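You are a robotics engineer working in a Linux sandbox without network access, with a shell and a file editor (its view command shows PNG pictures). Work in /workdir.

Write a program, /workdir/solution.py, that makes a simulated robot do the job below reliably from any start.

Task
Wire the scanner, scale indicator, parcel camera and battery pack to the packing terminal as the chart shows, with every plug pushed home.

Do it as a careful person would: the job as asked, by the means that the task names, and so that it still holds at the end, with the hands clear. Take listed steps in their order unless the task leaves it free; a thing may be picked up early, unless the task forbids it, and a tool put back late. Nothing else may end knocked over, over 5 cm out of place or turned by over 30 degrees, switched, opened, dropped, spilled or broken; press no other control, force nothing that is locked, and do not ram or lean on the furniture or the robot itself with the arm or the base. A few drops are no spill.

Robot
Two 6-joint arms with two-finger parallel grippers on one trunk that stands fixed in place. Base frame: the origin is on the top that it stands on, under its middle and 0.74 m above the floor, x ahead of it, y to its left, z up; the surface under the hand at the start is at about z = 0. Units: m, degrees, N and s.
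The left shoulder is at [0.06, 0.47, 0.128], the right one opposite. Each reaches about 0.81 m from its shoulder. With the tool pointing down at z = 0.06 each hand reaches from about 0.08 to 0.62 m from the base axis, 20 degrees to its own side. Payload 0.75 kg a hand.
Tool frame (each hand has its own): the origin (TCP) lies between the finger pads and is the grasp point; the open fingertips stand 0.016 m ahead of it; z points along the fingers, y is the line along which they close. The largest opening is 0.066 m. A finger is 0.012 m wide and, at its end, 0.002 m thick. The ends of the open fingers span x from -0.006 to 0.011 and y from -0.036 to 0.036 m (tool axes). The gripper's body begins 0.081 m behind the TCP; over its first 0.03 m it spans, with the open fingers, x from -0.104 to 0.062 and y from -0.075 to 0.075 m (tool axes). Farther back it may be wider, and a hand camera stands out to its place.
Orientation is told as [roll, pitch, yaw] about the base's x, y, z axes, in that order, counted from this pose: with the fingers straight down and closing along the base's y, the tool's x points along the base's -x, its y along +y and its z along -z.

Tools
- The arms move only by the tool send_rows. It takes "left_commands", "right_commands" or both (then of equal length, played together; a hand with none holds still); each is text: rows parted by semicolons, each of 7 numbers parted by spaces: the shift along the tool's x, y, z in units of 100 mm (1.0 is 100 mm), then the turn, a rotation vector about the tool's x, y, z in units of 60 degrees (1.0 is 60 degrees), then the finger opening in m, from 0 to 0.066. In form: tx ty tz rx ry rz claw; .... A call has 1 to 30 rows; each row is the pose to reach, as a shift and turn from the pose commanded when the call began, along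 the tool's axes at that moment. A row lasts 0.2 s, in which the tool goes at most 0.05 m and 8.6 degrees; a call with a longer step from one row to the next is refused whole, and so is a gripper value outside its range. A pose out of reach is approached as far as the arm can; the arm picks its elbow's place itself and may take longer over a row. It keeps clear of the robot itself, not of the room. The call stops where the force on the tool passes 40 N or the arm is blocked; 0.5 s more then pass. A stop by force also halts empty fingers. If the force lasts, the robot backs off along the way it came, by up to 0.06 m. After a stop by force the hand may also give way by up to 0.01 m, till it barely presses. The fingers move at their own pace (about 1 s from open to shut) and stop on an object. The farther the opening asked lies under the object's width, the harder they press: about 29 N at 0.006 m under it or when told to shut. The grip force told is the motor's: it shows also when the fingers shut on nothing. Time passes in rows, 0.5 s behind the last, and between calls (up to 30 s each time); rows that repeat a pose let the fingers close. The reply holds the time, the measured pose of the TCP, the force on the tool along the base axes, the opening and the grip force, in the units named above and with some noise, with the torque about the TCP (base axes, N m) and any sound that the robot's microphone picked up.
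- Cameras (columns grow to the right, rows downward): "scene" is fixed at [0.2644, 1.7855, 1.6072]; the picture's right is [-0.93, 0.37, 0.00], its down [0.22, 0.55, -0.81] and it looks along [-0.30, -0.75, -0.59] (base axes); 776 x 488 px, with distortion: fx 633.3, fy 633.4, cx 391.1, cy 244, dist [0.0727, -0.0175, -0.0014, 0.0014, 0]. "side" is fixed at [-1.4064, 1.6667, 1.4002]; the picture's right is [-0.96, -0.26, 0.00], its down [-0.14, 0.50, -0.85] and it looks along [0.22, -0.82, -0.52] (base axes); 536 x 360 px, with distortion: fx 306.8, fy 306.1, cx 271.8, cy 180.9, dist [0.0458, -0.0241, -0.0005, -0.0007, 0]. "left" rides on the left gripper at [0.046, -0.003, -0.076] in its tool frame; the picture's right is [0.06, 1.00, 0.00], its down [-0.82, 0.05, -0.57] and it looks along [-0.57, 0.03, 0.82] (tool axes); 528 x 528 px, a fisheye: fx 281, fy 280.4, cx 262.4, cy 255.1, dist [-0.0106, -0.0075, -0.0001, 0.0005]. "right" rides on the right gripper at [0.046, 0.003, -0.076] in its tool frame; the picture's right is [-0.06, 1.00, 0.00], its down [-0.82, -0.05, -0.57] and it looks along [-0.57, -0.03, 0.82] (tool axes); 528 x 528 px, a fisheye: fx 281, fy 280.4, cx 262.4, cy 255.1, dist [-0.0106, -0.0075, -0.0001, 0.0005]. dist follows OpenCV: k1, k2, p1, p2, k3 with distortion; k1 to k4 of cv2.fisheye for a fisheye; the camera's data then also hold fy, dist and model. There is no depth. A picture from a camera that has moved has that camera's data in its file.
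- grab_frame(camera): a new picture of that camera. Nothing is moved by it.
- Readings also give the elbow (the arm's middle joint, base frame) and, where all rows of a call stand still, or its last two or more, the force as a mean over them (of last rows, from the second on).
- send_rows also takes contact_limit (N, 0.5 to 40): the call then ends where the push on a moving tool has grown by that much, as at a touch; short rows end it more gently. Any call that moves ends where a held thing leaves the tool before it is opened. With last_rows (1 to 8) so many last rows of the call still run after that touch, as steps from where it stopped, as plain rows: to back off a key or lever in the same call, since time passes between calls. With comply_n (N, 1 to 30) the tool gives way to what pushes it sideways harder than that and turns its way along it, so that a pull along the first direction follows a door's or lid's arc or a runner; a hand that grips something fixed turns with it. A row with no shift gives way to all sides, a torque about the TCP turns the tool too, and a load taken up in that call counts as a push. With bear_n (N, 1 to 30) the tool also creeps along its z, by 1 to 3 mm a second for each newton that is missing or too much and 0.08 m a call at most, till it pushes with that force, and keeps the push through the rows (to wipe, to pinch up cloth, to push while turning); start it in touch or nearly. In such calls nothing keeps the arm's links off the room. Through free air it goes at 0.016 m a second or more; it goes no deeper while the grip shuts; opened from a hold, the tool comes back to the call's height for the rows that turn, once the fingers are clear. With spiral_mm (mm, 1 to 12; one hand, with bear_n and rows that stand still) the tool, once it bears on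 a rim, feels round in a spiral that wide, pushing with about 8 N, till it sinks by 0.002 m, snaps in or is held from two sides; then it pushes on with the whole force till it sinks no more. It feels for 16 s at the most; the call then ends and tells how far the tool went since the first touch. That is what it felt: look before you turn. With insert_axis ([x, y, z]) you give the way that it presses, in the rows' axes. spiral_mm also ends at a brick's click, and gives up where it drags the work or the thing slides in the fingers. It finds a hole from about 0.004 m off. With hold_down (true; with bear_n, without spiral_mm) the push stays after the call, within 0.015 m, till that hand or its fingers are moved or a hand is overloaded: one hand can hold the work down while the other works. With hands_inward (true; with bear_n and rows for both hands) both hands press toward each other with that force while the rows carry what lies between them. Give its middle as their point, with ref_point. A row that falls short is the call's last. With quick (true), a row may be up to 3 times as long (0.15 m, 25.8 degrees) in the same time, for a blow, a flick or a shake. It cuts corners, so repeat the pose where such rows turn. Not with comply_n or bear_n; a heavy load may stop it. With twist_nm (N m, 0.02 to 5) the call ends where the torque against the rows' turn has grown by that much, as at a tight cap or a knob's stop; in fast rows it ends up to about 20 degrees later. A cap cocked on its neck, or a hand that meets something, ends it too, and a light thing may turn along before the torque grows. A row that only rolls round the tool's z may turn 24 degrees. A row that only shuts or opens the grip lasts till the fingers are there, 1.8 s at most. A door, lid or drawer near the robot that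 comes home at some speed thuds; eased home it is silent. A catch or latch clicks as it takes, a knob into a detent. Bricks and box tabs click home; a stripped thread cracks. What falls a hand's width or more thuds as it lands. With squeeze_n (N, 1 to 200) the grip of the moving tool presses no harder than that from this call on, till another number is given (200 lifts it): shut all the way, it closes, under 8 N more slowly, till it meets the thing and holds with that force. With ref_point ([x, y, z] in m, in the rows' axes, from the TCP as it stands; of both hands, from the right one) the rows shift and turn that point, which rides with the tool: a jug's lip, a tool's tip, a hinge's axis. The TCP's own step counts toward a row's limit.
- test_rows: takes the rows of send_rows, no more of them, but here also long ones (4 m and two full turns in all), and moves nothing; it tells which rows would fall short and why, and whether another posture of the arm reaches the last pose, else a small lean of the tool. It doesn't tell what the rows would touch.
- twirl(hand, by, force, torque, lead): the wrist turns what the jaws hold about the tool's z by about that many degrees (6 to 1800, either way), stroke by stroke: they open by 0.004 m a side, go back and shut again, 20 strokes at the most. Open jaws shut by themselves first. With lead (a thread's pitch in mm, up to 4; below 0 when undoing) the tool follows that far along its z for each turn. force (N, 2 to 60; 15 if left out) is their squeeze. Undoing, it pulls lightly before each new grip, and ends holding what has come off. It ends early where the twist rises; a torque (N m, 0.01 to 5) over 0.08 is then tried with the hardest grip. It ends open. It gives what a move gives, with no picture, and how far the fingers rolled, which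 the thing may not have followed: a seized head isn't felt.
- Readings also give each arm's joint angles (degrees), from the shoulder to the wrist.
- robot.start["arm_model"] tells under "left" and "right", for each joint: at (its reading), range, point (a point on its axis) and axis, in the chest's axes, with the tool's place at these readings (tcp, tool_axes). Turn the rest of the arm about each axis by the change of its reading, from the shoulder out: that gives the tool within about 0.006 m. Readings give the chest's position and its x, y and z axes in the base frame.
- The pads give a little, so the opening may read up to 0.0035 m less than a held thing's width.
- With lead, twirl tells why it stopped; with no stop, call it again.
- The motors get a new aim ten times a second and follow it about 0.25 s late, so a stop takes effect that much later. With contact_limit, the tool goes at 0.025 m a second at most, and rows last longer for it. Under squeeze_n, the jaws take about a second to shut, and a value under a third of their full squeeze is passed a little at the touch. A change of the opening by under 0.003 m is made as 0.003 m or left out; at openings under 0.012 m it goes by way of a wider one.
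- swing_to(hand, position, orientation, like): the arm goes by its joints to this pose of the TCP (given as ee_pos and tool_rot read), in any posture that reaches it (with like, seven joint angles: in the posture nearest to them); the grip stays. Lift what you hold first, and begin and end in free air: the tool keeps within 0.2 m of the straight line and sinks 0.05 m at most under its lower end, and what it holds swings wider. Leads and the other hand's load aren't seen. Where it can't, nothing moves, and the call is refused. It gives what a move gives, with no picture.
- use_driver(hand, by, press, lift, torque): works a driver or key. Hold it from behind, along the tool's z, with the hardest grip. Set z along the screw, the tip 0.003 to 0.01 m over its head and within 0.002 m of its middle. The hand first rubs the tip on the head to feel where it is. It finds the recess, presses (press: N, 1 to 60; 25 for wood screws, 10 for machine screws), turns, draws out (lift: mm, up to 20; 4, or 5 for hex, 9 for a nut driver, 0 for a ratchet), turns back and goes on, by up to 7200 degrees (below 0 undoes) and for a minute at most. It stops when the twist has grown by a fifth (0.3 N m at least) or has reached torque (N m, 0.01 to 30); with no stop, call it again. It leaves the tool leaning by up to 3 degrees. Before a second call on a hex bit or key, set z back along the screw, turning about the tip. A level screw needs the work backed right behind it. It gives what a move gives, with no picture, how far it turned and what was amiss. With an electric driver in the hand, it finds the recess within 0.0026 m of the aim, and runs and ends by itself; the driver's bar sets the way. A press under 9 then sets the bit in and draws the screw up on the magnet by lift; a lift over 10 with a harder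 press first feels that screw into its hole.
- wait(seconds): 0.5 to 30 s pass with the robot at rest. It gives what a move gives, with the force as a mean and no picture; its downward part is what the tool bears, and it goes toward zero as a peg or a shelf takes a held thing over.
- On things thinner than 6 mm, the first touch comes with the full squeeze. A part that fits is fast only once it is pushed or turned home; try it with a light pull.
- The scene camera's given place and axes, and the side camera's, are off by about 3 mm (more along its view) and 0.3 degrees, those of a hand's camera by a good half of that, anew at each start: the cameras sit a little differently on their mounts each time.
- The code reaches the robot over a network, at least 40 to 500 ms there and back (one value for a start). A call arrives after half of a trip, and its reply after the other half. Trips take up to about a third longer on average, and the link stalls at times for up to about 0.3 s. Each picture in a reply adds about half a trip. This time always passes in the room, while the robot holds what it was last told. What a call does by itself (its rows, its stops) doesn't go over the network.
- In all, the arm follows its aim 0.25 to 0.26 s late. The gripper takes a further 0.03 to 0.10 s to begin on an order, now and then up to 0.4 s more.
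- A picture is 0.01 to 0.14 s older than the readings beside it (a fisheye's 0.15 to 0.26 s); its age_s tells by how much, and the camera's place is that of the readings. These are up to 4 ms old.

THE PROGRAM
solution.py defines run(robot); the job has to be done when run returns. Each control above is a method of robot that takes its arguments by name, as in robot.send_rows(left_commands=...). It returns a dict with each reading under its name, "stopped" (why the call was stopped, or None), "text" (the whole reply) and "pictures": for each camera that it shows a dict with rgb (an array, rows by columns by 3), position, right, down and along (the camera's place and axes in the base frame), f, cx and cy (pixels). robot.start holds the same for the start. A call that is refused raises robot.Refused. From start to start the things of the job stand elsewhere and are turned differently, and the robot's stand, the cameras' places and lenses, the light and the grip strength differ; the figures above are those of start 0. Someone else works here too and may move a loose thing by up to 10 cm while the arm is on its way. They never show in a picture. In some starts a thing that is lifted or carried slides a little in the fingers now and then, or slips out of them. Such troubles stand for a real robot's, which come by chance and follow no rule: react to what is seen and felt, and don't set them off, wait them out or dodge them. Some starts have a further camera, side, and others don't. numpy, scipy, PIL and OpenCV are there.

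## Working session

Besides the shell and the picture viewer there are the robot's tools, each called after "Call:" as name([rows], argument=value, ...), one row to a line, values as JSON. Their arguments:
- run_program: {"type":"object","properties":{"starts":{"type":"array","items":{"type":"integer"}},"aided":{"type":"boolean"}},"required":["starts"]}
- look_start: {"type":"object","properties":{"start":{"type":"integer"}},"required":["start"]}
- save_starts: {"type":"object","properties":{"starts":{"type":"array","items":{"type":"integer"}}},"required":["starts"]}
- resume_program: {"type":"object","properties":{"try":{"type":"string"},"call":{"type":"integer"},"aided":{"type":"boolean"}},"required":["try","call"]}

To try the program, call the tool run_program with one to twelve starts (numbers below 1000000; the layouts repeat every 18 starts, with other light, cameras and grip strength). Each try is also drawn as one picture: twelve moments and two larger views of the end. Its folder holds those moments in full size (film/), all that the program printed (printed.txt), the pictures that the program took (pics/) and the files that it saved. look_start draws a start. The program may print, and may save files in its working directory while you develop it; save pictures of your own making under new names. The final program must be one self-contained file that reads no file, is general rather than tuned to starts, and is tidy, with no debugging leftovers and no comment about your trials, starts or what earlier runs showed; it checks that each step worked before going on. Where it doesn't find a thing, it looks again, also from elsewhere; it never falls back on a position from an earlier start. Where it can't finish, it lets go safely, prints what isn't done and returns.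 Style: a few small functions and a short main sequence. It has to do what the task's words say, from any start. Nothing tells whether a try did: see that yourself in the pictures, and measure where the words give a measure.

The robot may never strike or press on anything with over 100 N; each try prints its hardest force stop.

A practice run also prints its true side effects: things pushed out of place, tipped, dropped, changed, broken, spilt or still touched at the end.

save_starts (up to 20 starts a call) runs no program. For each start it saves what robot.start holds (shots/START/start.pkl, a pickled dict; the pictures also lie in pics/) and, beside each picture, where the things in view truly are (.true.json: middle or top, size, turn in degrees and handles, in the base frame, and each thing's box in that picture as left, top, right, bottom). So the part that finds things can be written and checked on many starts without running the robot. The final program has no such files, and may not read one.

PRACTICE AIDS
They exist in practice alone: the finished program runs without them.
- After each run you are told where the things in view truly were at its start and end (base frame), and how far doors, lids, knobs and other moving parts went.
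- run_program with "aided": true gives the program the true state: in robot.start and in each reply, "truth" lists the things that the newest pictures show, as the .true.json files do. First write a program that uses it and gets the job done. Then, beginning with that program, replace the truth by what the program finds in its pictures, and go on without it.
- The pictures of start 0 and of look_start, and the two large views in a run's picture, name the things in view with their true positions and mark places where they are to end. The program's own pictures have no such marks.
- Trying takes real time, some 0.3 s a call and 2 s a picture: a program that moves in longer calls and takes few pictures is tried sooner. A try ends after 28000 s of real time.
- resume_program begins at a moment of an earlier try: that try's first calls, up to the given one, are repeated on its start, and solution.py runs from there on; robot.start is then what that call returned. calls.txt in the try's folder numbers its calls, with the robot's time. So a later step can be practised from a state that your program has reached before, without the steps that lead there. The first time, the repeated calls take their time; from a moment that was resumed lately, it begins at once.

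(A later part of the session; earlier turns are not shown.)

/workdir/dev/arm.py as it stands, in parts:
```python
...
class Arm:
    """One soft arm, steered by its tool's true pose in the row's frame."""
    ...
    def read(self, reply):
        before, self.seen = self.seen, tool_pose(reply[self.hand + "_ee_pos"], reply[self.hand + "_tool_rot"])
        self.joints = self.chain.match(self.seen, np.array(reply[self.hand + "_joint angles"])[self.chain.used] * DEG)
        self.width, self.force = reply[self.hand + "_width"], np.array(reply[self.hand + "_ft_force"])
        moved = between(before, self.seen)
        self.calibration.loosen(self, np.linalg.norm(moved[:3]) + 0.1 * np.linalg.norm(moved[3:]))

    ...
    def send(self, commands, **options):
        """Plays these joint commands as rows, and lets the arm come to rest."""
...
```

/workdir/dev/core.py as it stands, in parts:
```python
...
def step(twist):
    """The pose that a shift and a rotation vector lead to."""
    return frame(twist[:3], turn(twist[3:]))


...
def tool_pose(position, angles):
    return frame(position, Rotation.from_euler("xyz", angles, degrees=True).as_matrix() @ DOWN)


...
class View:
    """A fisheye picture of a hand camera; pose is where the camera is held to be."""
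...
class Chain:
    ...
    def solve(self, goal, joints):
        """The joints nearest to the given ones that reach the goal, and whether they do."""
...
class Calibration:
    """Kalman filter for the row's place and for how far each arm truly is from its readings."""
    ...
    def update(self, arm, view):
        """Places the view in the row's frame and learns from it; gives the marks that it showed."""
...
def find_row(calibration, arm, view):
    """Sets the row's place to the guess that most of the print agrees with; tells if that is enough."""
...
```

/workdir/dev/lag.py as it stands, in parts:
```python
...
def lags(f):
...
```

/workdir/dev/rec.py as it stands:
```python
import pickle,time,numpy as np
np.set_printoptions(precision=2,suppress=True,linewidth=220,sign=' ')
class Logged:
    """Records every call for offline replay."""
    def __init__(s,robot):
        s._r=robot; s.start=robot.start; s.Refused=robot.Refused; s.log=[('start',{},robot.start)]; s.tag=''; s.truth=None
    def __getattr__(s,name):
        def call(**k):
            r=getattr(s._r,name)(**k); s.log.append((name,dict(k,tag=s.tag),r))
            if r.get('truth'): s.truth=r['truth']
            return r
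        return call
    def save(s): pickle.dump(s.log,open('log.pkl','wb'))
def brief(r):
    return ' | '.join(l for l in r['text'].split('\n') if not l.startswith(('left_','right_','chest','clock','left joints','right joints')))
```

```bash
cd /workdir; python3 - <<'E'
import sys; sys.path.insert(0,'dev')
from lag import *
f='runs/008_start0/log.pkl'
L=pickle.load(open(f,'rb'))
prev=None
for o in lags(f):
    c=o['q']+o['lag']
    if 142<=o['i']<=164 or 186<=o['i']<=201:
        r=L[o['i']][2]; k=L[o['i']][1]
        print(o['i'],len(k['left_commands'].split(';')),np.delete(r['left_joint angles'],2),'dc',(c-prev)/DEG,'dq',o['dq']/DEG,np.array(r['left_ee_pos'])*1000,r['left_tool_rot'],r['left_ft_force'])
    prev=c
E
```

```text
142 22 [ 59.4  24.9  94.4 -28.5  48.6  75.7] dc [ 15.98  22.68 -42.79  10.49  21.7   -2.59] dq [ 16.33  23.01 -42.28  10.55  21.78  -2.16] [ 372.8   82.5   49.1] [-2.1, -26.0, 0.0] [-5.2, 8.6, 0.8]
144 4 [ 57.7  25.6  93.4 -27.4  48.1  73.6] dc [-1.65  0.88 -1.26  1.32 -0.12 -1.95] dq [-1.62  0.7  -0.98  1.08 -0.48 -2.02] [ 384.    85.2   47.5] [-2.4, -25.6, 0.3] [-5.3, 6.8, 1.3]
145 2 [ 57.7  25.9  92.9 -27.6  49.   73.6] dc [-0.04  0.17 -0.26 -0.56  0.65  0.5 ] dq [-0.07  0.3  -0.49 -0.21  0.91  0.01] [ 385.4   86.8   47.3] [-1.6, -25.6, 0.3] [-6.0, 8.8, 0.2]
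146 2 [ 57.7  25.9  93.2 -27.4  48.   73.9] dc [ 0.43 -1.28  1.    0.46 -0.88  0.05] dq [ 0.01  0.    0.28  0.26 -1.02  0.3 ] [ 384.8   84.5   46. ] [-2.6, -25.5, 0.7] [4.6, -6.7, -2.7]
147 2 [ 57.7  25.9  93.  -27.5  48.9  73.5] dc [ 0.03 -0.13 -0.8  -0.61  0.75 -0.68] dq [-0.01 -0.02 -0.15 -0.15  0.82 -0.48] [ 385.    86.7   46.7] [-1.7, -25.5, 0.1] [0.6, -0.2, -5.7]
148 2 [ 57.7  25.8  93.1 -27.9  48.4  73.5] dc [ 0.04 -0.12  0.88 -0.05 -0.69  0.68] dq [ 0.05 -0.04  0.04 -0.38 -0.43  0.08] [ 385.8   85.4   47.4] [-1.9, -25.9, -0.1] [6.6, -9.3, -2.4]
149 2 [ 57.8  25.7  93.5 -27.4  48.4  74. ] dc [-0.01 -0.09  0.08  0.73  0.35  0.17] dq [ 0.05 -0.11  0.37  0.49 -0.03  0.54] [ 383.3   86.3   45.8] [-2.2, -25.4, 0.7] [5.8, -9.8, -4.0]
151 2 [ 57.5  25.6  92.9 -27.3  48.6  73.3] dc [-0.6   1.36 -1.41  0.02  0.24 -1.1 ] dq [-0.27 -0.07 -0.59  0.09  0.26 -0.78] [ 386.5   85.7   49.4] [-2.2, -25.6, 0.4] [-4.9, 7.2, 0.4]
152 2 [ 57.5  25.9  92.7 -27.6  48.6  73.3] dc [ 0.46  0.28 -0.04 -0.47 -0.32  0.55] dq [-0.    0.24 -0.19 -0.31 -0.01 -0.04] [ 387.6   85.3   48.7] [-2.0, -25.8, 0.1] [-4.3, 7.9, 1.7]
153 2 [ 57.5  25.9  93.2 -27.3  48.   73.3] dc [ 0.06  0.05  0.91  0.63 -0.01  0.15] dq [ 0.01  0.02  0.53  0.37 -0.6   0.04] [ 385.6   85.5   45.6] [-2.3, -25.4, 0.2] [2.0, -2.8, 1.7]
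154 2 [ 57.5  25.9  92.6 -27.4  49.1  73.3] dc [ 0.04  0.04 -1.15 -0.55  0.89  0.09] dq [-0.03  0.03 -0.6  -0.14  1.08 -0.03] [ 387.    86.6   48.2] [-1.7, -25.5, 0.3] [-4.4, 8.4, 0.9]
155 2 [ 57.5  25.9  92.7 -27.4  48.4  73.7] dc [ 0.08  0.    0.97 -0.01 -0.8   0.13] dq [ 0.07  0.02  0.11  0.04 -0.71  0.43] [ 386.7   84.3   47.8] [-2.5, -25.6, 0.7] [0.8, -0.6, 3.4]
156 2 [ 57.6  26.1  92.8 -27.6  48.9  73.4] dc [ 0.   -0.01  0.12 -0.05  0.52 -0.74] dq [ 0.03  0.12  0.08 -0.27  0.44 -0.34] [ 386.4   86.4   46.3] [-1.6, -25.6, 0.0] [-0.9, 1.4, 0.9]
158 2 [ 57.6  26.1  92.9 -27.7  48.5  73.3] dc [-0.43 -1.35  0.18 -0.01 -0.75  0.56] dq [ 0.03 -0.02  0.03 -0.05 -0.32 -0.05] [ 386.5   85.3   46.5] [-1.8, -25.7, -0.1] [5.1, -8.6, -3.0]
159 2 [ 57.6  25.9  93.2 -27.5  47.7  73.8] dc [-0.06 -0.18  0.15  0.45 -0.13  0.16] dq [-0.01 -0.15  0.4   0.13 -0.77  0.46] [ 385.8   84.4   45.9] [-2.6, -25.7, 0.4] [7.0, -10.6, -2.6]
160 2 [ 57.6  25.9  92.9 -27.7  48.8  73.5] dc [-0.05 -0.02 -1.01 -0.49  0.95 -0.74] dq [-0.01  0.   -0.37 -0.15  1.09 -0.24] [ 386.4   86.4   47.5] [-1.7, -25.7, 0.2] [-0.4, -0.5, -5.4]
161 2 [ 57.6  25.9  92.9 -27.7  48.4  73.5] dc [-0.04 -0.04  0.89  0.47 -0.75 -0.06] dq [-0.01 -0.03  0.03  0.01 -0.4  -0.01] [ 386.7   85.2   47.8] [-2.1, -25.8, 0.2] [5.9, -9.9, -2.9]
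162 2 [ 57.4  25.8  93.3 -27.2  48.   73.4] dc [-0.04 -0.01  0.1   0.06 -0.04 -0.04] dq [-0.19 -0.11  0.36  0.51 -0.44 -0.13] [ 386.2   86.    46.5] [-2.5, -25.4, 0.5] [6.2, -10.7, -3.0]
163 2 [ 57.5  25.8  93.  -27.7  48.7  73.2] dc [ 0.55  1.25 -1.   -0.85  0.69  0.52] dq [ 0.07 -0.02 -0.26 -0.56  0.7  -0.21] [ 387.2   87.1   48.3] [-1.7, -25.8, -0.1] [-4.2, 7.9, -0.1]
164 4 [ 57.4  26.3  92.  -27.4  48.7  73.1] dc [-0.91  0.6  -0.84  0.73 -0.53 -0.93] dq [-0.04  0.54 -0.97  0.33 -0.06 -0.13] [ 389.3   82.9   48.6] [-2.3, -25.8, 0.2] [-8.1, 9.0, 0.4]
186 13 [ 65.   40.   67.9 -26.4  61.2  76. ] dc [ -2.07  15.7  -34.33   0.89  25.63  15.34] dq [ -2.12  15.28 -32.8    0.95  25.24  15.95] [370.1 -11.6  48.9] [-2.3, -26.4, 0.8] [-5.7, 12.3, 1.4]
188 4 [ 63.8  42.1  64.2 -25.2  62.5  73.7] dc [-1.12  1.92 -3.5   1.24  1.46 -2.29] dq [-1.2   2.13 -3.68  1.17  1.33 -2.22] [382.1 -14.3  46.6] [-2.0, -25.8, 0.8] [-7.1, 12.5, 0.4]
189 2 [ 63.8  42.1  64.3 -25.6  62.2  73.4] dc [ 0.48 -1.49  1.01 -0.69 -0.51 -0.08] dq [ 0.02  0.04  0.12 -0.42 -0.3  -0.28] [383.  -14.5  46.2] [-1.8, -26.2, 0.2] [6.8, -13.3, -2.0]
190 2 [ 64.   42.   64.6 -25.4  62.4  73.5] dc [ 0.05 -0.28  0.14  0.52  0.4   0.65] dq [ 0.18 -0.13  0.24  0.17  0.26  0.06] [380.4 -14.   45.8] [-1.5, -25.9, 0.1] [7.6, -14.5, -3.3]
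191 2 [ 64.   41.8  64.6 -25.5  62.1  73.7] dc [-0.53 -0.17 -0.84 -0.45 -0.47  0.16] dq [-0.05 -0.25  0.07 -0.1  -0.36  0.26] [381.4 -14.8  48.2] [-2.2, -26.2, 0.5] [1.6, -4.0, -4.6]
192 2 [ 63.9  41.8  64.1 -25.2  62.7  73.5] dc [-0.07  1.33 -0.14  0.45  0.49 -0.53] dq [-0.05  0.02 -0.61  0.28  0.62 -0.28] [381.8 -15.2  50.8] [-2.1, -26.0, 0.6] [-6.1, 11.3, 0.0]
193 2 [ 63.9  41.8  64.7 -25.7  61.9  73.6] dc [-0.02  0.06  1.23 -0.63 -0.73  0.63] dq [-0.05 -0.    0.64 -0.43 -0.79  0.11] [382.8 -14.5  48.1] [-2.1, -26.3, 0.3] [-1.5, 1.1, 1.3]
195 2 [ 63.8  42.1  63.6 -25.3  63.   73.6] dc [-0.13  0.44 -1.71  0.8   1.22 -0.72] dq [-0.1   0.33 -1.1   0.34  1.01  0.  ] [383.9 -15.   50.2] [-2.1, -26.1, 0.9] [-7.0, 13.4, 0.1]
196 2 [ 63.6  42.3  63.9 -24.9  62.8  72.8] dc [-0.02  0.1   0.94  0.07 -0.41 -0.28] dq [-0.22  0.19  0.32  0.49 -0.16 -0.76] [383.8 -13.2  45.9] [-1.6, -25.5, 0.3] [-3.0, 4.2, 1.7]
197 2 [ 63.7  42.3  63.6 -25.7  63.2  73.6] dc [ 0.6  -1.35 -0.88 -0.83  0.34  0.92] dq [ 0.15 -0.01 -0.32 -0.81  0.43  0.8 ] [385.  -13.2  48.7] [-1.5, -26.2, 0.8] [0.5, 1.6, -4.5]
198 2 [ 63.8  42.3  63.9 -25.1  62.6  73.5] dc [ 0.04 -0.11  0.99  0.81 -0.72 -0.76] dq [ 0.15 -0.02  0.36  0.55 -0.64 -0.14] [382.1 -15.2  46.4] [-2.0, -25.8, 0.6] [7.5, -13.9, -2.3]
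199 2 [ 63.8  42.1  64.  -25.4  62.6  73.1] dc [-0.51 -0.1  -0.87 -0.54  0.51 -0.18] dq [-0.05 -0.17  0.04 -0.31  0.07 -0.34] [383.3 -14.5  48.2] [-1.7, -26.1, 0.2] [0.2, -1.8, -5.9]
201 4 [ 63.4  42.6  62.5 -25.   63.5  72.6] dc [-0.6   1.87 -1.27  0.81  0.45 -0.68] dq [-0.43  0.5  -1.48  0.43  0.89 -0.5 ] [387.7 -14.9  50.7] [-1.8, -25.9, 0.7] [-7.6, 15.0, -0.6]
```

```bash
cd /workdir; cat > dev/again.py <<'E'
"""Rebuilds arms and calibration from an earlier log, for resumed runs."""
import sys; sys.path.insert(0,'/workdir/dev')
from arm import *
from rec import *
import types
def rebuild(robot,f,upto):
    L=pickle.load(open(f,'rb'))[:upto+1]; R=Logged(robot); R.start=L[0][2]; R.log=L
    cal=Calibration(); arms={h:Arm(R,h,cal) for h in('left','right')}; aim={h:a.seen for h,a in arms.items()}; first=True
    for n,k,r in L[1:]:
        if 'clock' in r:
            for a in arms.values(): a.read(r)
        if n=='swing_to': aim[k['hand']]=tool_pose(k['position'],k['orientation'])
        elif n=='send_rows':
            h='left' if 'left_commands' in k else 'right'
            row=np.array(k[h+'_commands'].split(';')[-1].split(),float); arms[h].opening=row[6]
            aim[h]=arms[h].seen if r['stopped'] else aim[h]@step(np.r_[row[:3]*.1,row[3:6]*60*DEG])
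        elif n=='grab_frame':
            a=arms[k['camera']]; v=View(r['pictures'][a.hand])
            if first: first=not find_row(cal,a,v)
            else: cal.update(a,v)
    for h,a in arms.items(): a.command=a.chain.solve(aim[h],a.joints)[0]
    return R,cal,arms
E
cat > solution.py <<'E'
import sys; sys.path.insert(0,'/workdir/dev')
from again import *
def run(robot):
    R,cal,arms=rebuild(robot,'/workdir/runs/008_start0/log.pkl',142); a=arms['left']
    q0=a.joints; c0=a.command; p0=a.seen
    def out(t): print(t,'c',(a.command-c0)/DEG,'q',(a.joints-q0)/DEG,'p',(a.seen-p0)[:3,3]/MM,a.force,flush=True)
    try:
        for i in range(5): a.read(R.wait(seconds=0.5)); out('wait')
        for j,d,ns in ((2,.15,(10,-16,6)),(1,.2,(-10,14,-4)),(0,.1,(7,-12,5)),(4,.1,(6,-12,6))):
            for n in ns:
                for i in range(abs(n)):
                    a.send([a.command+np.eye(6)[j]*d*DEG*np.sign(n)]); out(f'J{j+1}')
                for i in range(2): a.read(R.wait(seconds=0.5)); out('wait')
    finally: R.save()
E
```

```text
(no output)
```

Call:
resume_program(try="008_start0", call=142, aided=true)

```text
start 0: the program ran to its end; ended at 318 s after 137 calls; force stops 0; side effects: yellow lead b is still touched; picture: runs/009_start0/film.png
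truly, at the start (base frame, m): yellow lead middle [0.276, 0.386, 0.003]; yellow plug middle [0.395, 0.37, 0.006], turned -119.0 degrees; yellow plug middle [0.353, 0.295, 0.006], turned -119.0 degrees; white lead middle [0.219, 0.161, 0.003]; white plug middle [0.33, 0.21, 0.006], turned -87.0 degrees; white plug middle [0.335, 0.124, 0.006], turned -87.0 degrees; blue lead middle [0.193, 0.053, 0.003]; blue plug middle [0.314, 0.041, 0.007], turned -116.0 degrees; blue plug middle [0.276, -0.036, 0.007], turned -116.0 degrees; red lead middle [0.211, -0.229, 0.003]; red plug middle [0.277, -0.129, 0.007], turned -55.0 degrees; red plug middle [0.327, -0.2, 0.007], turned -55.0 degrees; wiring chart middle [0.633, 0.001, 0.165], turned -88.0 degrees; short divider strip middle [0.33, -0.35, 0.033], turned -90.0 degrees; short divider strip middle [0.374, -0.35, 0.033], turned -90.0 degrees; long divider strip middle [0.286, -0.35, 0.033], turned -90.0 degrees
truly, at the end (base frame, m): yellow lead middle [0.303, 0.217, 0.019]; yellow plug middle [0.407, 0.335, 0.032], turned -89.0 degrees; yellow plug middle [0.387, 0.092, 0.031], turned -90.0 degrees; white lead middle [0.298, 0.188, 0.015]; white plug middle [0.41, 0.235, 0.032], turned -90.0 degrees; white plug middle [0.41, 0.145, 0.032], turned -90.0 degrees; blue lead middle [0.193, 0.053, 0.003]; blue plug middle [0.314, 0.041, 0.007], turned -116.0 degrees; blue plug middle [0.276, -0.036, 0.007], turned -116.0 degrees; red lead middle [0.211, -0.229, 0.003]; red plug middle [0.277, -0.129, 0.007], turned -55.0 degrees; red plug middle [0.327, -0.2, 0.007], turned -55.0 degrees; long divider strip middle [0.286, -0.35, 0.033], turned -90.0 degrees; short divider strip middle [0.33, -0.35, 0.033], turned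 -90.0 degrees; long divider strip middle [0.242, -0.35, 0.033], turned -90.0 degrees; short divider strip middle [0.374, -0.35, 0.033], turned -90.0 degrees
3  3.2 -3.3] [ 0.6  0.3 -1.2]
J5 c [ 0.   0.   0.   0.   0.5  0. ] q [-0.48  0.61 -0.44  0.14  0.58 -0.55] p [ 3.3  3.1 -3.3] [-1.8  3.3 -0.7]
J5 c [ 0.   0.   0.   0.   0.4  0. ] q [-0.45  0.61 -0.48  0.14  0.6  -0.55] p [ 3.2  2.8 -3.1] [-1.3  3.8  0. ]
J5 c [ 0.   0.   0.   0.   0.3  0. ] q [-0.47  0.59 -0.46  0.11  0.39 -0.55] p [ 3.5  2.3 -2.9] [ 0.1 -0.5  0. ]
J5 c [ 0.   0.   0.   0.   0.2  0. ] q [-0.47  0.59 -0.46  0.11  0.39 -0.55] p [ 3.5  2.3 -2.9] [ 1.3  1.  -0.3]
J5 c [ 0.   0.   0.   0.   0.1  0. ] q [-0.45  0.6  -0.49  0.11  0.37 -0.54] p [ 3.5  2.  -2.8] [ 0.5  1.  -0.2]
J5 c [ 0.  0.  0.  0.  0.  0.] q [-0.45  0.59 -0.49  0.11  0.38 -0.55] p [ 3.5  2.  -2.7] [-0.4 -0.2 -0.4]
J5 c [ 0.   0.   0.   0.  -0.1  0. ] q [-0.45  0.57 -0.48  0.13  0.32 -0.56] p [ 3.5  1.8 -2.6] [-2.2  4.  -0.2]
J5 c [ 0.   0.   0.   0.  -0.2  0. ] q [-0.44  0.6  -0.54  0.4  -0.29 -0.64] p [ 3.4 -0.8 -2.5] [-0.6 -1.1 -1.1]
J5 c [ 0.   0.   0.   0.  -0.3  0. ] q [-0.44  0.6  -0.54  0.4  -0.29 -0.64] p [ 3.4 -0.8 -2.5] [-0.5 -1.1 -0.1]
J5 c [ 0.   0.   0.   0.  -0.4  0. ] q [-0.45  0.57 -0.48  0.41 -0.4  -0.66] p [ 3.4 -0.8 -2.5] [-0.6 -0.3  0. ]
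J5 c [ 0.   0.   0.   0.  -0.5  0. ] q [-0.47  0.59 -0.53  0.41 -0.81 -0.68] p [ 4.  -2.3 -2.2] [ 1.7 -4.7  0. ]
J5 c [ 0.   0.   0.   0.  -0.6  0. ] q [-0.48  0.58 -0.52  0.41 -0.81 -0.68] p [ 4.  -2.2 -2.2] [ 0.7 -2.3 -0.9]
wait c [ 0.   0.   0.   0.  -0.6  0. ] q [-0.48  0.57 -0.51  0.41 -0.82 -0.68] p [ 4.  -2.2 -2.2] [ 0.2 -1.2 -1.3]
wait c [ 0.   0.   0.   0.  -0.6  0. ] q [-0.48  0.57 -0.51  0.41 -0.82 -0.68] p [ 4.  -2.2 -2.2] [ 0.8 -0.3 -1.4]
J5 c [ 0.   0.   0.   0.  -0.5  0. ] q [-0.48  0.57 -0.51  0.41 -0.82 -0.68] p [ 4.  -2.2 -2.2] [ 0.  -1.4 -0.5]
J5 c [ 0.   0.   0.   0.  -0.4  0. ] q [-0.49  0.56 -0.49  0.41 -0.82 -0.68] p [ 4.  -2.1 -2.2] [ 2.4 -4.7 -0.5]
J5 c [ 0.   0.   0.   0.  -0.3  0. ] q [-0.44  0.55 -0.4  -0.18 -0.78 -0.43] p [ 4.7 -1.4 -2. ] [ 3.6 -5.8 -0.4]
J5 c [ 0.   0.   0.   0.  -0.2  0. ] q [-0.46  0.52 -0.35 -0.09 -0.36 -0.48] p [ 4.2  0.3 -2.3] [ 1.5 -1.1 -0.1]
J5 c [ 0.   0.   0.   0.  -0.1  0. ] q [-0.45  0.52 -0.37 -0.09 -0.32 -0.48] p [ 4.2  0.3 -2.2] [-0.1  0.7 -1.2]
J5 c [ 0.  0.  0.  0.  0.  0.] q [-0.44  0.51 -0.35 -0.15 -0.37 -0.44] p [ 4.2  0.2 -2.2] [ 1.6 -3.3  0.2]
wait c [ 0.  0.  0.  0.  0.  0.] q [-0.42  0.52 -0.33 -0.18 -0.37 -0.41] p [ 4.1  0.2 -2.3] [ 1.7 -2.7  1. ]
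wait c [ 0.  0.  0.  0.  0.  0.] q [-0.44  0.51 -0.33 -0.12 -0.36 -0.45] p [ 4.1  0.3 -2.3] [ 3.2 -2.7  0.2]
```

```bash
cd /workdir; cat runs/009_start0/printed.txt | cut -c1-200
```

```text
wait c [ 0.  0.  0.  0.  0.  0.] q [-0.05  0.02 -0.06 -0.05 -0.13 -0.05] p [ 0.7 -0.4  0.3] [-4.   3.9 -0.2]
wait c [ 0.  0.  0.  0.  0.  0.] q [-0.07  0.   -0.03 -0.04 -0.2  -0.06] p [ 0.8 -0.4  0.3] [-3.7  5.3  1.2]
wait c [ 0.  0.  0.  0.  0.  0.] q [-0.07  0.   -0.02 -0.1  -0.22 -0.03] p [ 0.9 -0.4  0.3] [-2.3  4.5  2.2]
wait c [ 0.  0.  0.  0.  0.  0.] q [-0.06  0.01 -0.04 -0.1  -0.22 -0.03] p [ 0.9 -0.5  0.3] [-2.1  3.9  1.1]
wait c [ 0.  0.  0.  0.  0.  0.] q [-0.07  0.04 -0.06 -0.11 -0.22 -0.03] p [ 1.  -0.5  0.2] [-3.4  4.4  0.9]
J3 c [ 0.    0.    0.15  0.    0.    0.  ] q [-0.05  0.1  -0.13 -0.13 -0.36 -0.01] p [ 1.2 -1.4  0.2] [-1.3  2.3  1.5]
J3 c [ 0.   0.   0.3  0.   0.   0. ] q [-0.06  0.12 -0.12  0.17 -0.34 -0.27] p [ 0.5 -1.4 -0.4] [-1.1  1.1  2.1]
J3 c [ 0.    0.    0.45  0.    0.    0.  ] q [-0.18  0.08 -0.02  0.17 -0.36 -0.27] p [ 1.1 -0.3 -0.6] [-0.5 -0.7  1.8]
J3 c [ 0.   0.   0.6  0.   0.   0. ] q [-0.16  0.13 -0.1   0.15  0.12 -0.24] p [ 0.8  0.8 -0.8] [-1.6  2.2  2.3]
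J3 c [ 0.    0.    0.75  0.    0.    0.  ] q [-0.16  0.14 -0.08  0.15  0.1  -0.24] p [ 0.8  0.9 -1. ] [ 0.6 -1.3  2.9]
J3 c [ 0.   0.   0.9  0.   0.   0. ] q [-0.19  0.13  0.24 -0.   -0.14 -0.23] p [ 0.6  1.9 -2.4] [ 1.1 -1.6  3.2]
J3 c [ 0.    0.    1.05  0.    0.    0.  ] q [-0.17  0.16  0.52 -0.07 -0.3  -0.24] p [-0.1  2.7 -4. ] [ 1.5 -1.9  2.5]
J3 c [ 0.   0.   1.2  0.   0.   0. ] q [-0.19  0.16  0.69  0.14 -0.43 -0.24] p [-0.9  3.1 -5.1] [ 0.3 -0.5  1.5]
J3 c [ 0.    0.    1.35  0.    0.    0.  ] q [-0.21  0.17  0.8   0.17  0.04 -0.29] p [-1.5  5.3 -6. ] [-2.1  0.7  0.7]
J3 c [ 0.   0.   1.5  0.   0.   0. ] q [-0.19  0.2   0.78  0.12  0.1  -0.26] p [-1.5  5.4 -6.1] [-0.2 -0.5  2.7]
wait c [ 0.   0.   1.5  0.   0.   0. ] q [-0.2   0.21  0.8   0.11  0.09 -0.25] p [-1.5  5.5 -6.3] [ 0.5 -0.4  2.8]
wait c [ 0.   0.   1.5  0.   0.   0. ] q [-0.19  0.21  0.83  0.11  0.08 -0.24] p [-1.6  5.6 -6.4] [ 0.4  0.1  1.8]
J3 c [ 0.    0.    1.35  0.    0.    0.  ] q [-0.2   0.21  0.85  0.11  0.07 -0.24] p [-1.6  5.7 -6.5] [-2.1  4.6  0.8]
J3 c [ 0.   0.   1.2  0.   0.   0. ] q [-0.21  0.23  0.82  0.16  0.24 -0.36] p [-1.7  6.2 -6.7] [-4.1  7.5  0.4]
J3 c [ 0.    0.    1.05  0.    0.    0.  ] q [-0.2   0.23  0.8   0.02 -0.04 -0.36] p [-1.2  5.2 -6.3] [-1.7  2.9  1.2]
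J3 c [ 0.   0.   0.9  0.   0.   0. ] q [-0.22  0.2   0.65  0.07  0.04 -0.38] p [-0.8  4.7 -5.3] [-4.3  8.1  1. ]
J3 c [ 0.    0.    0.75  0.    0.    0.  ] q [-0.21  0.25  0.5   0.03  0.14 -0.32] p [-0.4  4.3 -4.9] [-5.1  8.2  0.7]
J3 c [ 0.   0.   0.6  0.   0.   0. ] q [-0.21  0.26  0.49 -0.01 -0.08 -0.37] p [-0.1  3.6 -4.8] [-3.1  5.7  1.7]
J3 c [ 0.    0.    0.45  0.    0.    0.  ] q [-0.21  0.27  0.44 -0.01 -0.05 -0.38] p [ 0.   3.5 -4.7] [-3.7  6.7 -0.2]
J3 c [ 0.   0.   0.3  0.   0.   0. ] q [-0.21  0.25  0.23  0.   -0.03 -0.38] p [ 0.6  2.5 -3.4] [-3.8  8.3 -0.3]
J3 c [ 0.    0.    0.15  0.    0.    0.  ] q [-0.24  0.29  0.08 -0.05  0.07 -0.34] p [ 1.2  2.3 -2.9] [-2.6  5.2 -0.2]
J3 c [ 0.  0.  0.  0.  0.  0.] q [-0.23  0.3   0.02 -0.04  0.11 -0.35] p [ 1.3  2.1 -2.7] [-4.6  5.6 -0.6]
J3 c [ 0.    0.   -0.15  0.    0.    0.  ] q [-0.24  0.25 -0.27  0.    0.13 -0.4 ] p [ 2.1  0.7 -0.7] [-3.7  5.9 -0.1]
J3 c [ 0.   0.  -0.3  0.   0.   0. ] q [-0.21  0.31 -0.48 -0.01  0.16 -0.35] p [ 2.5 -0.3 -0.1] [-3.9  8.5  0.9]
J3 c [ 0.    0.   -0.45  0.    0.    0.  ] q [-0.22  0.27 -0.66 -0.09  0.1  -0.32] p [ 3.3 -1.3  1.3] [-3.1  5.6  0.7]
J3 c [ 0.   0.  -0.6  0.   0.   0. ] q [-0.22  0.28 -0.69 -0.09  0.1  -0.33] p [ 3.4 -1.4  1.4] [-4.2  6.7  0.5]
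J3 c [ 0.    0.   -0.75  0.    0.    0.  ] q [-0.22  0.29 -0.73 -0.08  0.13 -0.34] p [ 3.5 -1.5  1.5] [-2.1  3.9 -1.1]
J3 c [ 0.   0.  -0.9  0.   0.   0. ] q [-0.25  0.34 -1.15 -0.08 -0.05 -0.39] p [ 5.  -4.   3.5] [-2.4  2.6  0.4]
wait c [ 0.   0.  -0.9  0.   0.   0. ] q [-0.25  0.35 -1.16 -0.11 -0.27 -0.38] p [ 5.3 -4.7  3.6] [-1.5  1.8  0.2]
wait c [ 0.   0.  -0.9  0.   0.   0. ] q [-0.26  0.36 -1.19 -0.08 -0.25 -0.43] p [ 5.3 -4.7  3.6] [-1.1  1.4  0.8]
J3 c [ 0.    0.   -0.75  0.    0.    0.  ] q [-0.27  0.38 -1.19 -0.09 -0.29 -0.43] p [ 5.4 -4.8  3.5] [-1.2  2.   0.5]
J3 c [ 0.   0.  -0.6  0.   0.   0. ] q [-0.27  0.38 -1.2  -0.1  -0.19 -0.43] p [ 5.4 -4.5  3.5] [ 2.1 -3.7  1.6]
J3 c [ 0.    0.   -0.45  0.    0.    0.  ] q [-0.23  0.34 -0.9  -0.23 -0.39 -0.37] p [ 4.7 -3.9  2.4] [ 2.7 -4.4  1.3]
J3 c [ 0.   0.  -0.3  0.   0.   0. ] q [-0.23  0.37 -0.81 -0.28 -0.5  -0.32] p [ 4.6 -3.8  1.8] [ 1.8 -2.9  1. ]
J3 c [ 0.    0.   -0.15  0.    0.    0.  ] q [-0.29  0.34 -0.77  0.13 -0.25 -0.5 ] p [ 3.8 -2.7  1.2] [-0.4  0.9  0.9]
J3 c [ 0.  0.  0.  0.  0.  0.] q [-0.26  0.34 -0.5   0.06 -0.34 -0.44] p [ 3.1 -1.8 -0.1] [ 2.1 -4.6  0. ]
wait c [ 0.  0.  0.  0.  0.  0.] q [-0.27  0.34 -0.49  0.12 -0.33 -0.48] p [ 3.  -1.7 -0.2] [ 1.8 -5.3  0.9]
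wait c [ 0.  0.  0.  0.  0.  0.] q [-0.28  0.34 -0.46  0.11 -0.34 -0.47] p [ 3.  -1.5 -0.4] [ 2.3 -3.2  2.2]
J2 c [ 0.  -0.2  0.   0.   0.   0. ] q [-0.28  0.34 -0.44  0.11 -0.31 -0.56] p [ 2.9 -1.3 -0.5] [-0.5 -0.8 -1.4]
J2 c [ 0.  -0.4  0.   0.   0.   0. ] q [-0.27  0.34 -0.45  0.11 -0.3  -0.56] p [ 2.9 -1.4 -0.4] [ 2.8 -4.5 -0.1]
J2 c [ 0.  -0.6  0.   0.   0.   0. ] q [-0.27  0.35 -0.46  0.08 -0.14 -0.53] p [ 2.8 -0.9 -0.5] [ 0.2  0.7 -2.4]
J2 c [ 0.  -0.8  0.   0.   0.   0. ] q [-0.28  0.35 -0.49  0.22  0.19 -0.55] p [ 2.4  0.  -0.7] [-0.8  0.8 -2.8]
J2 c [ 0. -1.  0.  0.  0.  0.] q [-0.3   0.33 -0.48  0.26  0.1  -0.61] p [ 2.5 -0.2 -0.5] [ 1.  -1.5 -3.4]
J2 c [ 0.  -1.2  0.   0.   0.   0. ] q [-0.29  0.3  -0.51  0.3   0.16 -0.64] p [ 2.4 -0.2 -0.2] [ 1.5 -1.7 -5. ]
J2 c [ 0.  -1.4  0.   0.   0.   0. ] q [-0.26  0.07 -0.48 -0.06 -0.04 -0.46] p [ 3.3 -0.9  2.1] [ 5.3 -8.  -3.4]
J2 c [ 0.  -1.6  0.   0.   0.   0. ] q [-0.29 -0.01 -0.54 -0.06  0.19 -0.44] p [ 3.5 -0.4  3. ] [ 2.5 -3.9 -4.5]
J2 c [ 0.  -1.8  0.   0.   0.   0. ] q [-0.28 -0.4  -0.5  -0.12 -0.42 -0.27] p [ 4.2 -2.7  6.6] [  7.2 -10.8  -2. ]
J2 c [ 0. -2.  0.  0.  0.  0.] q [-0.29 -0.53 -0.44 -0.13 -0.31 -0.28] p [ 4.1 -2.1  7.3] [ 4.2 -6.4 -3.9]
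wait c [ 0. -2.  0.  0.  0.  0.] q [-0.29 -0.53 -0.49 -0.11 -0.2  -0.24] p [ 4.1 -2.   7.5] [ 3.5 -5.  -3.6]
wait c [ 0. -2.  0.  0.  0.  0.] q [-0.29 -0.56 -0.47 -0.12 -0.21 -0.24] p [ 4.1 -2.   7.7] [ 4.3 -5.9 -5.6]
J2 c [ 0.  -1.8  0.   0.   0.   0. ] q [-0.27 -0.61 -0.4  -0.09 -0.3  -0.23] p [ 3.8 -2.1  7.7] [ 4.3 -7.2 -3.4]
J2 c [ 0.  -1.6  0.   0.   0.   0. ] q [-0.28 -0.6  -0.46 -0.08  0.02 -0.26] p [ 3.8 -1.3  7.8] [ 0.2 -0.2 -3.8]
J2 c [ 0.  -1.4  0.   0.   0.   0. ] q [-0.27 -0.62 -0.44 -0.11 -0.15 -0.25] p [ 3.9 -1.8  8. ] [ 1.1 -1.6 -1. ]
J2 c [ 0.  -1.2  0.   0.   0.   0. ] q [-0.28 -0.61 -0.45 -0.16  0.11 -0.23] p [ 3.9 -0.9  7.9] [-2.6  5.3 -0.6]
J2 c [ 0. -1.  0.  0.  0.  0.] q [-0.29 -0.62 -0.45 -0.14  0.06 -0.24] p [ 3.9 -1.   7.9] [-0.8  1.4  0.8]
J2 c [ 0.  -0.8  0.   0.   0.   0. ] q [-0.3  -0.63 -0.43 -0.22 -0.2  -0.28] p [ 4.3 -1.7  8.2] [-0.6  0.6  2.3]
J2 c [ 0.  -0.6  0.   0.   0.   0. ] q [-0.26 -0.62 -0.42  0.01 -0.08 -0.22] p [ 3.4 -1.6  7.7] [-2.6  4.9  1.5]
J2 c [ 0.  -0.4  0.   0.   0.   0. ] q [-0.3  -0.44 -0.42  0.01 -0.21 -0.26] p [ 3.7 -1.6  6.2] [-0.5  2.5  3. ]
J2 c [ 0.  -0.2  0.   0.   0.   0. ] q [-0.29 -0.17 -0.45 -0.03 -0.48 -0.24] p [ 3.8 -2.4  4.2] [-0.5  1.3  4. ]
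J2 c [ 0.  0.  0.  0.  0.  0.] q [-0.29  0.16 -0.44 -0.11 -0.11 -0.23] p [ 3.5 -0.7  1.2] [-2.3  3.6  2.2]
J2 c [ 0.   0.2  0.   0.   0.   0. ] q [-0.3   0.16 -0.43 -0.15 -0.26 -0.29] p [ 3.7 -1.   1.2] [-0.4  0.4  3.2]
J2 c [ 0.   0.4  0.   0.   0.   0. ] q [-0.3   0.47 -0.4  -0.02 -0.31 -0.25] p [ 3.1 -0.8 -1.7] [-3.4  3.1  1.5]
J2 c [ 0.   0.6  0.   0.   0.   0. ] q [-0.28  0.54 -0.36 -0.03 -0.39 -0.2 ] p [ 2.9 -0.9 -2.5] [-1.3  1.9  3.8]
J2 c [ 0.   0.8  0.   0.   0.   0. ] q [-0.29  0.83 -0.33  0.   -0.09 -0.27] p [ 2.4  0.7 -5.3] [-2.7  5.   1.2]
wait c [ 0.   0.8  0.   0.   0.   0. ] q [-0.29  0.84 -0.35  0.   -0.08 -0.27] p [ 2.4  0.6 -5.3] [-2.7  5.4  2.3]
wait c [ 0.   0.8  0.   0.   0.   0. ] q [-0.3   0.86 -0.36 -0.   -0.09 -0.27] p [ 2.5  0.6 -5.4] [-2.7  5.3  1.4]
J2 c [ 0.   0.6  0.   0.   0.   0. ] q [-0.27  0.91 -0.45 -0.04  0.22 -0.24] p [ 2.4  1.2 -5.5] [-4.3  6.6 -0.1]
J2 c [ 0.   0.4  0.   0.   0.   0. ] q [-0.29  0.88 -0.43 -0.06 -0.28 -0.25] p [ 2.9 -0.3 -5.1] [ 2.  -3.3  0.5]
J2 c [ 0.   0.2  0.   0.   0.   0. ] q [-0.28  0.89 -0.44 -0.07 -0.17 -0.24] p [ 2.8 -0.1 -5.1] [-1.2  1.9 -2. ]
J2 c [ 0.  0.  0.  0.  0.  0.] q [-0.27  0.9  -0.47 -0.09 -0.07 -0.23] p [ 2.8  0.1 -5.1] [ 1.4 -2.6 -1. ]
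wait c [ 0.  0.  0.  0.  0.  0.] q [-0.28  0.87 -0.44 -0.07 -0.13 -0.25] p [ 2.8  0.1 -5. ] [ 0.9 -2.3 -1.4]
wait c [ 0.  0.  0.  0.  0.  0.] q [-0.28  0.87 -0.45 -0.07 -0.12 -0.25] p [ 2.8  0.  -4.9] [ 1.8 -2.1 -0.4]
J1 c [ 0.1  0.   0.   0.   0.   0. ] q [-0.28  0.86 -0.46 -0.07 -0.11 -0.25] p [ 2.8  0.  -4.8] [ 1.1 -2.4 -1.5]
J1 c [ 0.2  0.   0.   0.   0.   0. ] q [-0.28  0.85 -0.44 -0.07 -0.16 -0.25] p [ 2.8 -0.1 -4.8] [ 1.6 -3.1 -2.2]
J1 c [ 0.3  0.   0.   0.   0.   0. ] q [-0.27  0.85 -0.44 -0.1  -0.33 -0.23] p [ 2.9 -0.7 -4.7] [ 3.8 -5.4 -1.5]
J1 c [ 0.4  0.   0.   0.   0.   0. ] q [-0.16  0.86 -0.42 -0.06 -0.29 -0.3 ] p [ 2.  -1.1 -4.9] [ 2.3 -3.2 -2.5]
J1 c [ 0.5  0.   0.   0.   0.   0. ] q [-0.12  0.86 -0.43 -0.12 -0.29 -0.25] p [ 1.9 -1.3 -4.8] [ 1.  -0.7 -0.8]
J1 c [ 0.6  0.   0.   0.   0.   0. ] q [ 0.08  0.81 -0.41 -0.11 -0.27 -0.26] p [ 0.5 -2.3 -4.5] [ 3.  -4.9 -0.9]
J1 c [ 0.7  0.   0.   0.   0.   0. ] q [ 0.08  0.8  -0.4  -0.12 -0.29 -0.26] p [ 0.5 -2.3 -4.5] [ 3.  -3.4 -1.1]
wait c [ 0.7  0.   0.   0.   0.   0. ] q [ 0.09  0.8  -0.4  -0.12 -0.28 -0.25] p [ 0.4 -2.4 -4.4] [ 2.3 -2.9 -1. ]
wait c [ 0.7  0.   0.   0.   0.   0. ] q [ 0.1   0.79 -0.39 -0.11 -0.27 -0.25] p [ 0.3 -2.4 -4.4] [ 3.2 -3.4 -1.7]
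J1 c [ 0.6  0.   0.   0.   0.   0. ] q [ 0.1   0.78 -0.4  -0.11 -0.27 -0.25] p [ 0.3 -2.4 -4.3] [ 4.2 -2.8 -1. ]
J1 c [ 0.5  0.   0.   0.   0.   0. ] q [ 0.11  0.78 -0.39 -0.1  -0.33 -0.25] p [ 0.3 -2.6 -4.3] [ 3.4 -5.1 -0.6]
J1 c [ 0.4  0.   0.   0.   0.   0. ] q [ 0.1   0.79 -0.38 -0.09 -0.47 -0.26] p [ 0.4 -3.  -4.4] [ 4.4 -7.6 -0.7]
J1 c [ 0.3  0.   0.   0.   0.   0. ] q [ 0.09  0.76 -0.34 -0.1  -0.51 -0.25] p [ 0.4 -2.9 -4.4] [ 2.5 -3.5 -1.1]
J1 c [ 0.2  0.   0.   0.   0.   0. ] q [ 0.01  0.74 -0.32 -0.06 -0.62 -0.35] p [ 0.9 -2.8 -4.3] [ 2.3 -4.1 -0.3]
J1 c [ 0.1  0.   0.   0.   0.   0. ] q [ 0.02  0.75 -0.32 -0.09 -0.58 -0.4 ] p [ 0.9 -2.7 -4.3] [ 3.7 -7.4 -1.8]
J1 c [ 0.  0.  0.  0.  0.  0.] q [-0.27  0.73 -0.26  0.37 -0.3  -0.49] p [ 1.4 -0.2 -5.1] [ 0.5 -1.  -2.5]
J1 c [-0.1  0.   0.   0.   0.   0. ] q [-0.33  0.72 -0.28  0.41 -0.28 -0.52] p [ 1.8  0.1 -5. ] [-1.  -0.5 -3.2]
J1 c [-0.2  0.   0.   0.   0.   0. ] q [-0.41  0.67 -0.23  0.21 -0.07 -0.54] p [ 2.5  1.6 -4.7] [ 0.4 -0.2 -2.5]
J1 c [-0.3  0.   0.   0.   0.   0. ] q [-0.42  0.67 -0.25  0.15  0.03 -0.53] p [ 2.7  1.9 -4.6] [-2.2  1.8 -2.1]
J1 c [-0.4  0.   0.   0.   0.   0. ] q [-0.43  0.65 -0.24  0.09  0.02 -0.51] p [ 2.9  2.  -4.4] [ 0.4 -0.3 -2.2]
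J1 c [-0.5  0.   0.   0.   0.   0. ] q [-0.59  0.65 -0.27  0.08  0.01 -0.55] p [ 4.1  2.7 -4.2] [-0.4 -0.6 -2.2]
wait c [-0.5  0.   0.   0.   0.   0. ] q [-0.6   0.64 -0.28  0.09  0.01 -0.56] p [ 4.2  2.7 -4.1] [ 1.  -1.3 -2.1]
wait c [-0.5  0.   0.   0.   0.   0. ] q [-0.6   0.64 -0.3   0.09  0.02 -0.57] p [ 4.2  2.6 -4. ] [-0.1 -0.3 -1.6]
J1 c [-0.4  0.   0.   0.   0.   0. ] q [-0.62  0.62 -0.29  0.12 -0.01 -0.53] p [ 4.3  2.6 -3.9] [-2.6  0.9 -0.8]
J1 c [-0.3  0.   0.   0.   0.   0. ] q [-0.63  0.62 -0.3   0.11 -0.01 -0.54] p [ 4.4  2.6 -3.8] [-0.2  0.9 -0.6]
J1 c [-0.2  0.   0.   0.   0.   0. ] q [-0.62  0.64 -0.34  0.12  0.02 -0.54] p [ 4.4  2.5 -3.8] [-0.3  0.2 -1. ]
J1 c [-0.1  0.   0.   0.   0.   0. ] q [-0.61  0.64 -0.37  0.11  0.13 -0.54] p [ 4.4  2.7 -3.7] [-0.8  4.2 -2.2]
J1 c [ 0.  0.  0.  0.  0.  0.] q [-0.53  0.66 -0.36  0.1   0.11 -0.54] p [ 3.8  2.2 -3.9] [ 1.2 -1.8 -0.6]
wait c [ 0.  0.  0.  0.  0.  0.] q [-0.52  0.66 -0.38  0.1   0.11 -0.54] p [ 3.8  2.1 -3.8] [ 0.8 -0.6 -1.6]
wait c [ 0.  0.  0.  0.  0.  0.] q [-0.51  0.67 -0.4   0.11  0.12 -0.54] p [ 3.8  2.  -3.8] [ 1.4 -1.7 -0.2]
J5 c [ 0.   0.   0.   0.   0.1  0. ] q [-0.51  0.64 -0.37  0.13  0.06 -0.55] p [ 3.7  1.9 -3.7] [ 0.9 -0.7 -1.3]
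J5 c [ 0.   0.   0.   0.   0.2  0. ] q [-0.51  0.64 -0.37  0.13  0.06 -0.55] p [ 3.7  1.9 -3.7] [ 1.1 -1.  -0.1]
J5 c [ 0.   0.   0.   0.   0.3  0. ] q [-0.49  0.62 -0.38  0.08 -0.05 -0.52] p [ 3.8  1.3 -3.3] [ 2.9 -3.6  0.4]
J5 c [ 0.   0.   0.   0.   0.4  0. ] q [-0.48  0.61 -0.37  0.08 -0.05 -0.51] p [ 3.7  1.3 -3.3] [ 2.2 -4.3 -0.6]
J5 c [ 0.   0.   0.   0.   0.5  0. ] q [-0.49  0.61 -0.36  0.1   0.59 -0.52] p [ 3.2  3.6 -3.7] [-2.7  4.3 -0.7]
J5 c [ 0.   0.   0.   0.   0.6  0. ] q [-0.49  0.62 -0.39  0.1   0.6  -0.53] p [ 3.3  3.5 -3.6] [-2.4  3.7 -1.9]
wait c [ 0.   0.   0.   0.   0.6  0. ] q [-0.48  0.61 -0.42  0.11  0.62 -0.54] p [ 3.3  3.3 -3.4] [-1.9  4.3 -2. ]
wait c [ 0.   0.   0.   0.   0.6  0. ] q [-0.48  0.59 -0.4   0.13  0.56 -0.55] p [ 3.3  3.2 -3.3] [ 0.6  0.3 -1.2]
J5 c [ 0.   0.   0.   0.   0.5  0. ] q [-0.48  0.61 -0.44  0.14  0.58 -0.55] p [ 3.3  3.1 -3.3] [-1.8  3.3 -0.7]
J5 c [ 0.   0.   0.   0.   0.4  0. ] q [-0.45  0.61 -0.48  0.14  0.6  -0.55] p [ 3.2  2.8 -3.1] [-1.3  3.8  0. ]
J5 c [ 0.   0.   0.   0.   0.3  0. ] q [-0.47  0.59 -0.46  0.11  0.39 -0.55] p [ 3.5  2.3 -2.9] [ 0.1 -0.5  0. ]
J5 c [ 0.   0.   0.   0.   0.2  0. ] q [-0.47  0.59 -0.46  0.11  0.39 -0.55] p [ 3.5  2.3 -2.9] [ 1.3  1.  -0.3]
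J5 c [ 0.   0.   0.   0.   0.1  0. ] q [-0.45  0.6  -0.49  0.11  0.37 -0.54] p [ 3.5  2.  -2.8] [ 0.5  1.  -0.2]
J5 c [ 0.  0.  0.  0.  0.  0.] q [-0.45  0.59 -0.49  0.11  0.38 -0.55] p [ 3.5  2.  -2.7] [-0.4 -0.2 -0.4]
J5 c [ 0.   0.   0.   0.  -0.1  0. ] q [-0.45  0.57 -0.48  0.13  0.32 -0.56] p [ 3.5  1.8 -2.6] [-2.2  4.  -0.2]
J5 c [ 0.   0.   0.   0.  -0.2  0. ] q [-0.44  0.6  -0.54  0.4  -0.29 -0.64] p [ 3.4 -0.8 -2.5] [-0.6 -1.1 -1.1]
J5 c [ 0.   0.   0.   0.  -0.3  0. ] q [-0.44  0.6  -0.54  0.4  -0.29 -0.64] p [ 3.4 -0.8 -2.5] [-0.5 -1.1 -0.1]
J5 c [ 0.   0.   0.   0.  -0.4  0. ] q [-0.45  0.57 -0.48  0.41 -0.4  -0.66] p [ 3.4 -0.8 -2.5] [-0.6 -0.3  0. ]
J5 c [ 0.   0.   0.   0.  -0.5  0. ] q [-0.47  0.59 -0.53  0.41 -0.81 -0.68] p [ 4.  -2.3 -2.2] [ 1.7 -4.7  0. ]
J5 c [ 0.   0.   0.   0.  -0.6  0. ] q [-0.48  0.58 -0.52  0.41 -0.81 -0.68] p [ 4.  -2.2 -2.2] [ 0.7 -2.3 -0.9]
wait c [ 0.   0.   0.   0.  -0.6  0. ] q [-0.48  0.57 -0.51  0.41 -0.82 -0.68] p [ 4.  -2.2 -2.2] [ 0.2 -1.2 -1.3]
wait c [ 0.   0.   0.   0.  -0.6  0. ] q [-0.48  0.57 -0.51  0.41 -0.82 -0.68] p [ 4.  -2.2 -2.2] [ 0.8 -0.3 -1.4]
J5 c [ 0.   0.   0.   0.  -0.5  0. ] q [-0.48  0.57 -0.51  0.41 -0.82 -0.68] p [ 4.  -2.2 -2.2] [ 0.  -1.4 -0.5]
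J5 c [ 0.   0.   0.   0.  -0.4  0. ] q [-0.49  0.56 -0.49  0.41 -0.82 -0.68] p [ 4.  -2.1 -2.2] [ 2.4 -4.7 -0.5]
J5 c [ 0.   0.   0.   0.  -0.3  0. ] q [-0.44  0.55 -0.4  -0.18 -0.78 -0.43] p [ 4.7 -1.4 -2. ] [ 3.6 -5.8 -0.4]
J5 c [ 0.   0.   0.   0.  -0.2  0. ] q [-0.46  0.52 -0.35 -0.09 -0.36 -0.48] p [ 4.2  0.3 -2.3] [ 1.5 -1.1 -0.1]
J5 c [ 0.   0.   0.   0.  -0.1  0. ] q [-0.45  0.52 -0.37 -0.09 -0.32 -0.48] p [ 4.2  0.3 -2.2] [-0.1  0.7 -1.2]
J5 c [ 0.  0.  0.  0.  0.  0.] q [-0.44  0.51 -0.35 -0.15 -0.37 -0.44] p [ 4.2  0.2 -2.2] [ 1.6 -3.3  0.2]
wait c [ 0.  0.  0.  0.  0.  0.] q [-0.42  0.52 -0.33 -0.18 -0.37 -0.41] p [ 4.1  0.2 -2.3] [ 1.7 -2.7  1. ]
wait c [ 0.  0.  0.  0.  0.  0.] q [-0.44  0.51 -0.33 -0.12 -0.36 -0.45] p [ 4.1  0.3 -2.3] [ 3.2 -2.7  0.2]
```

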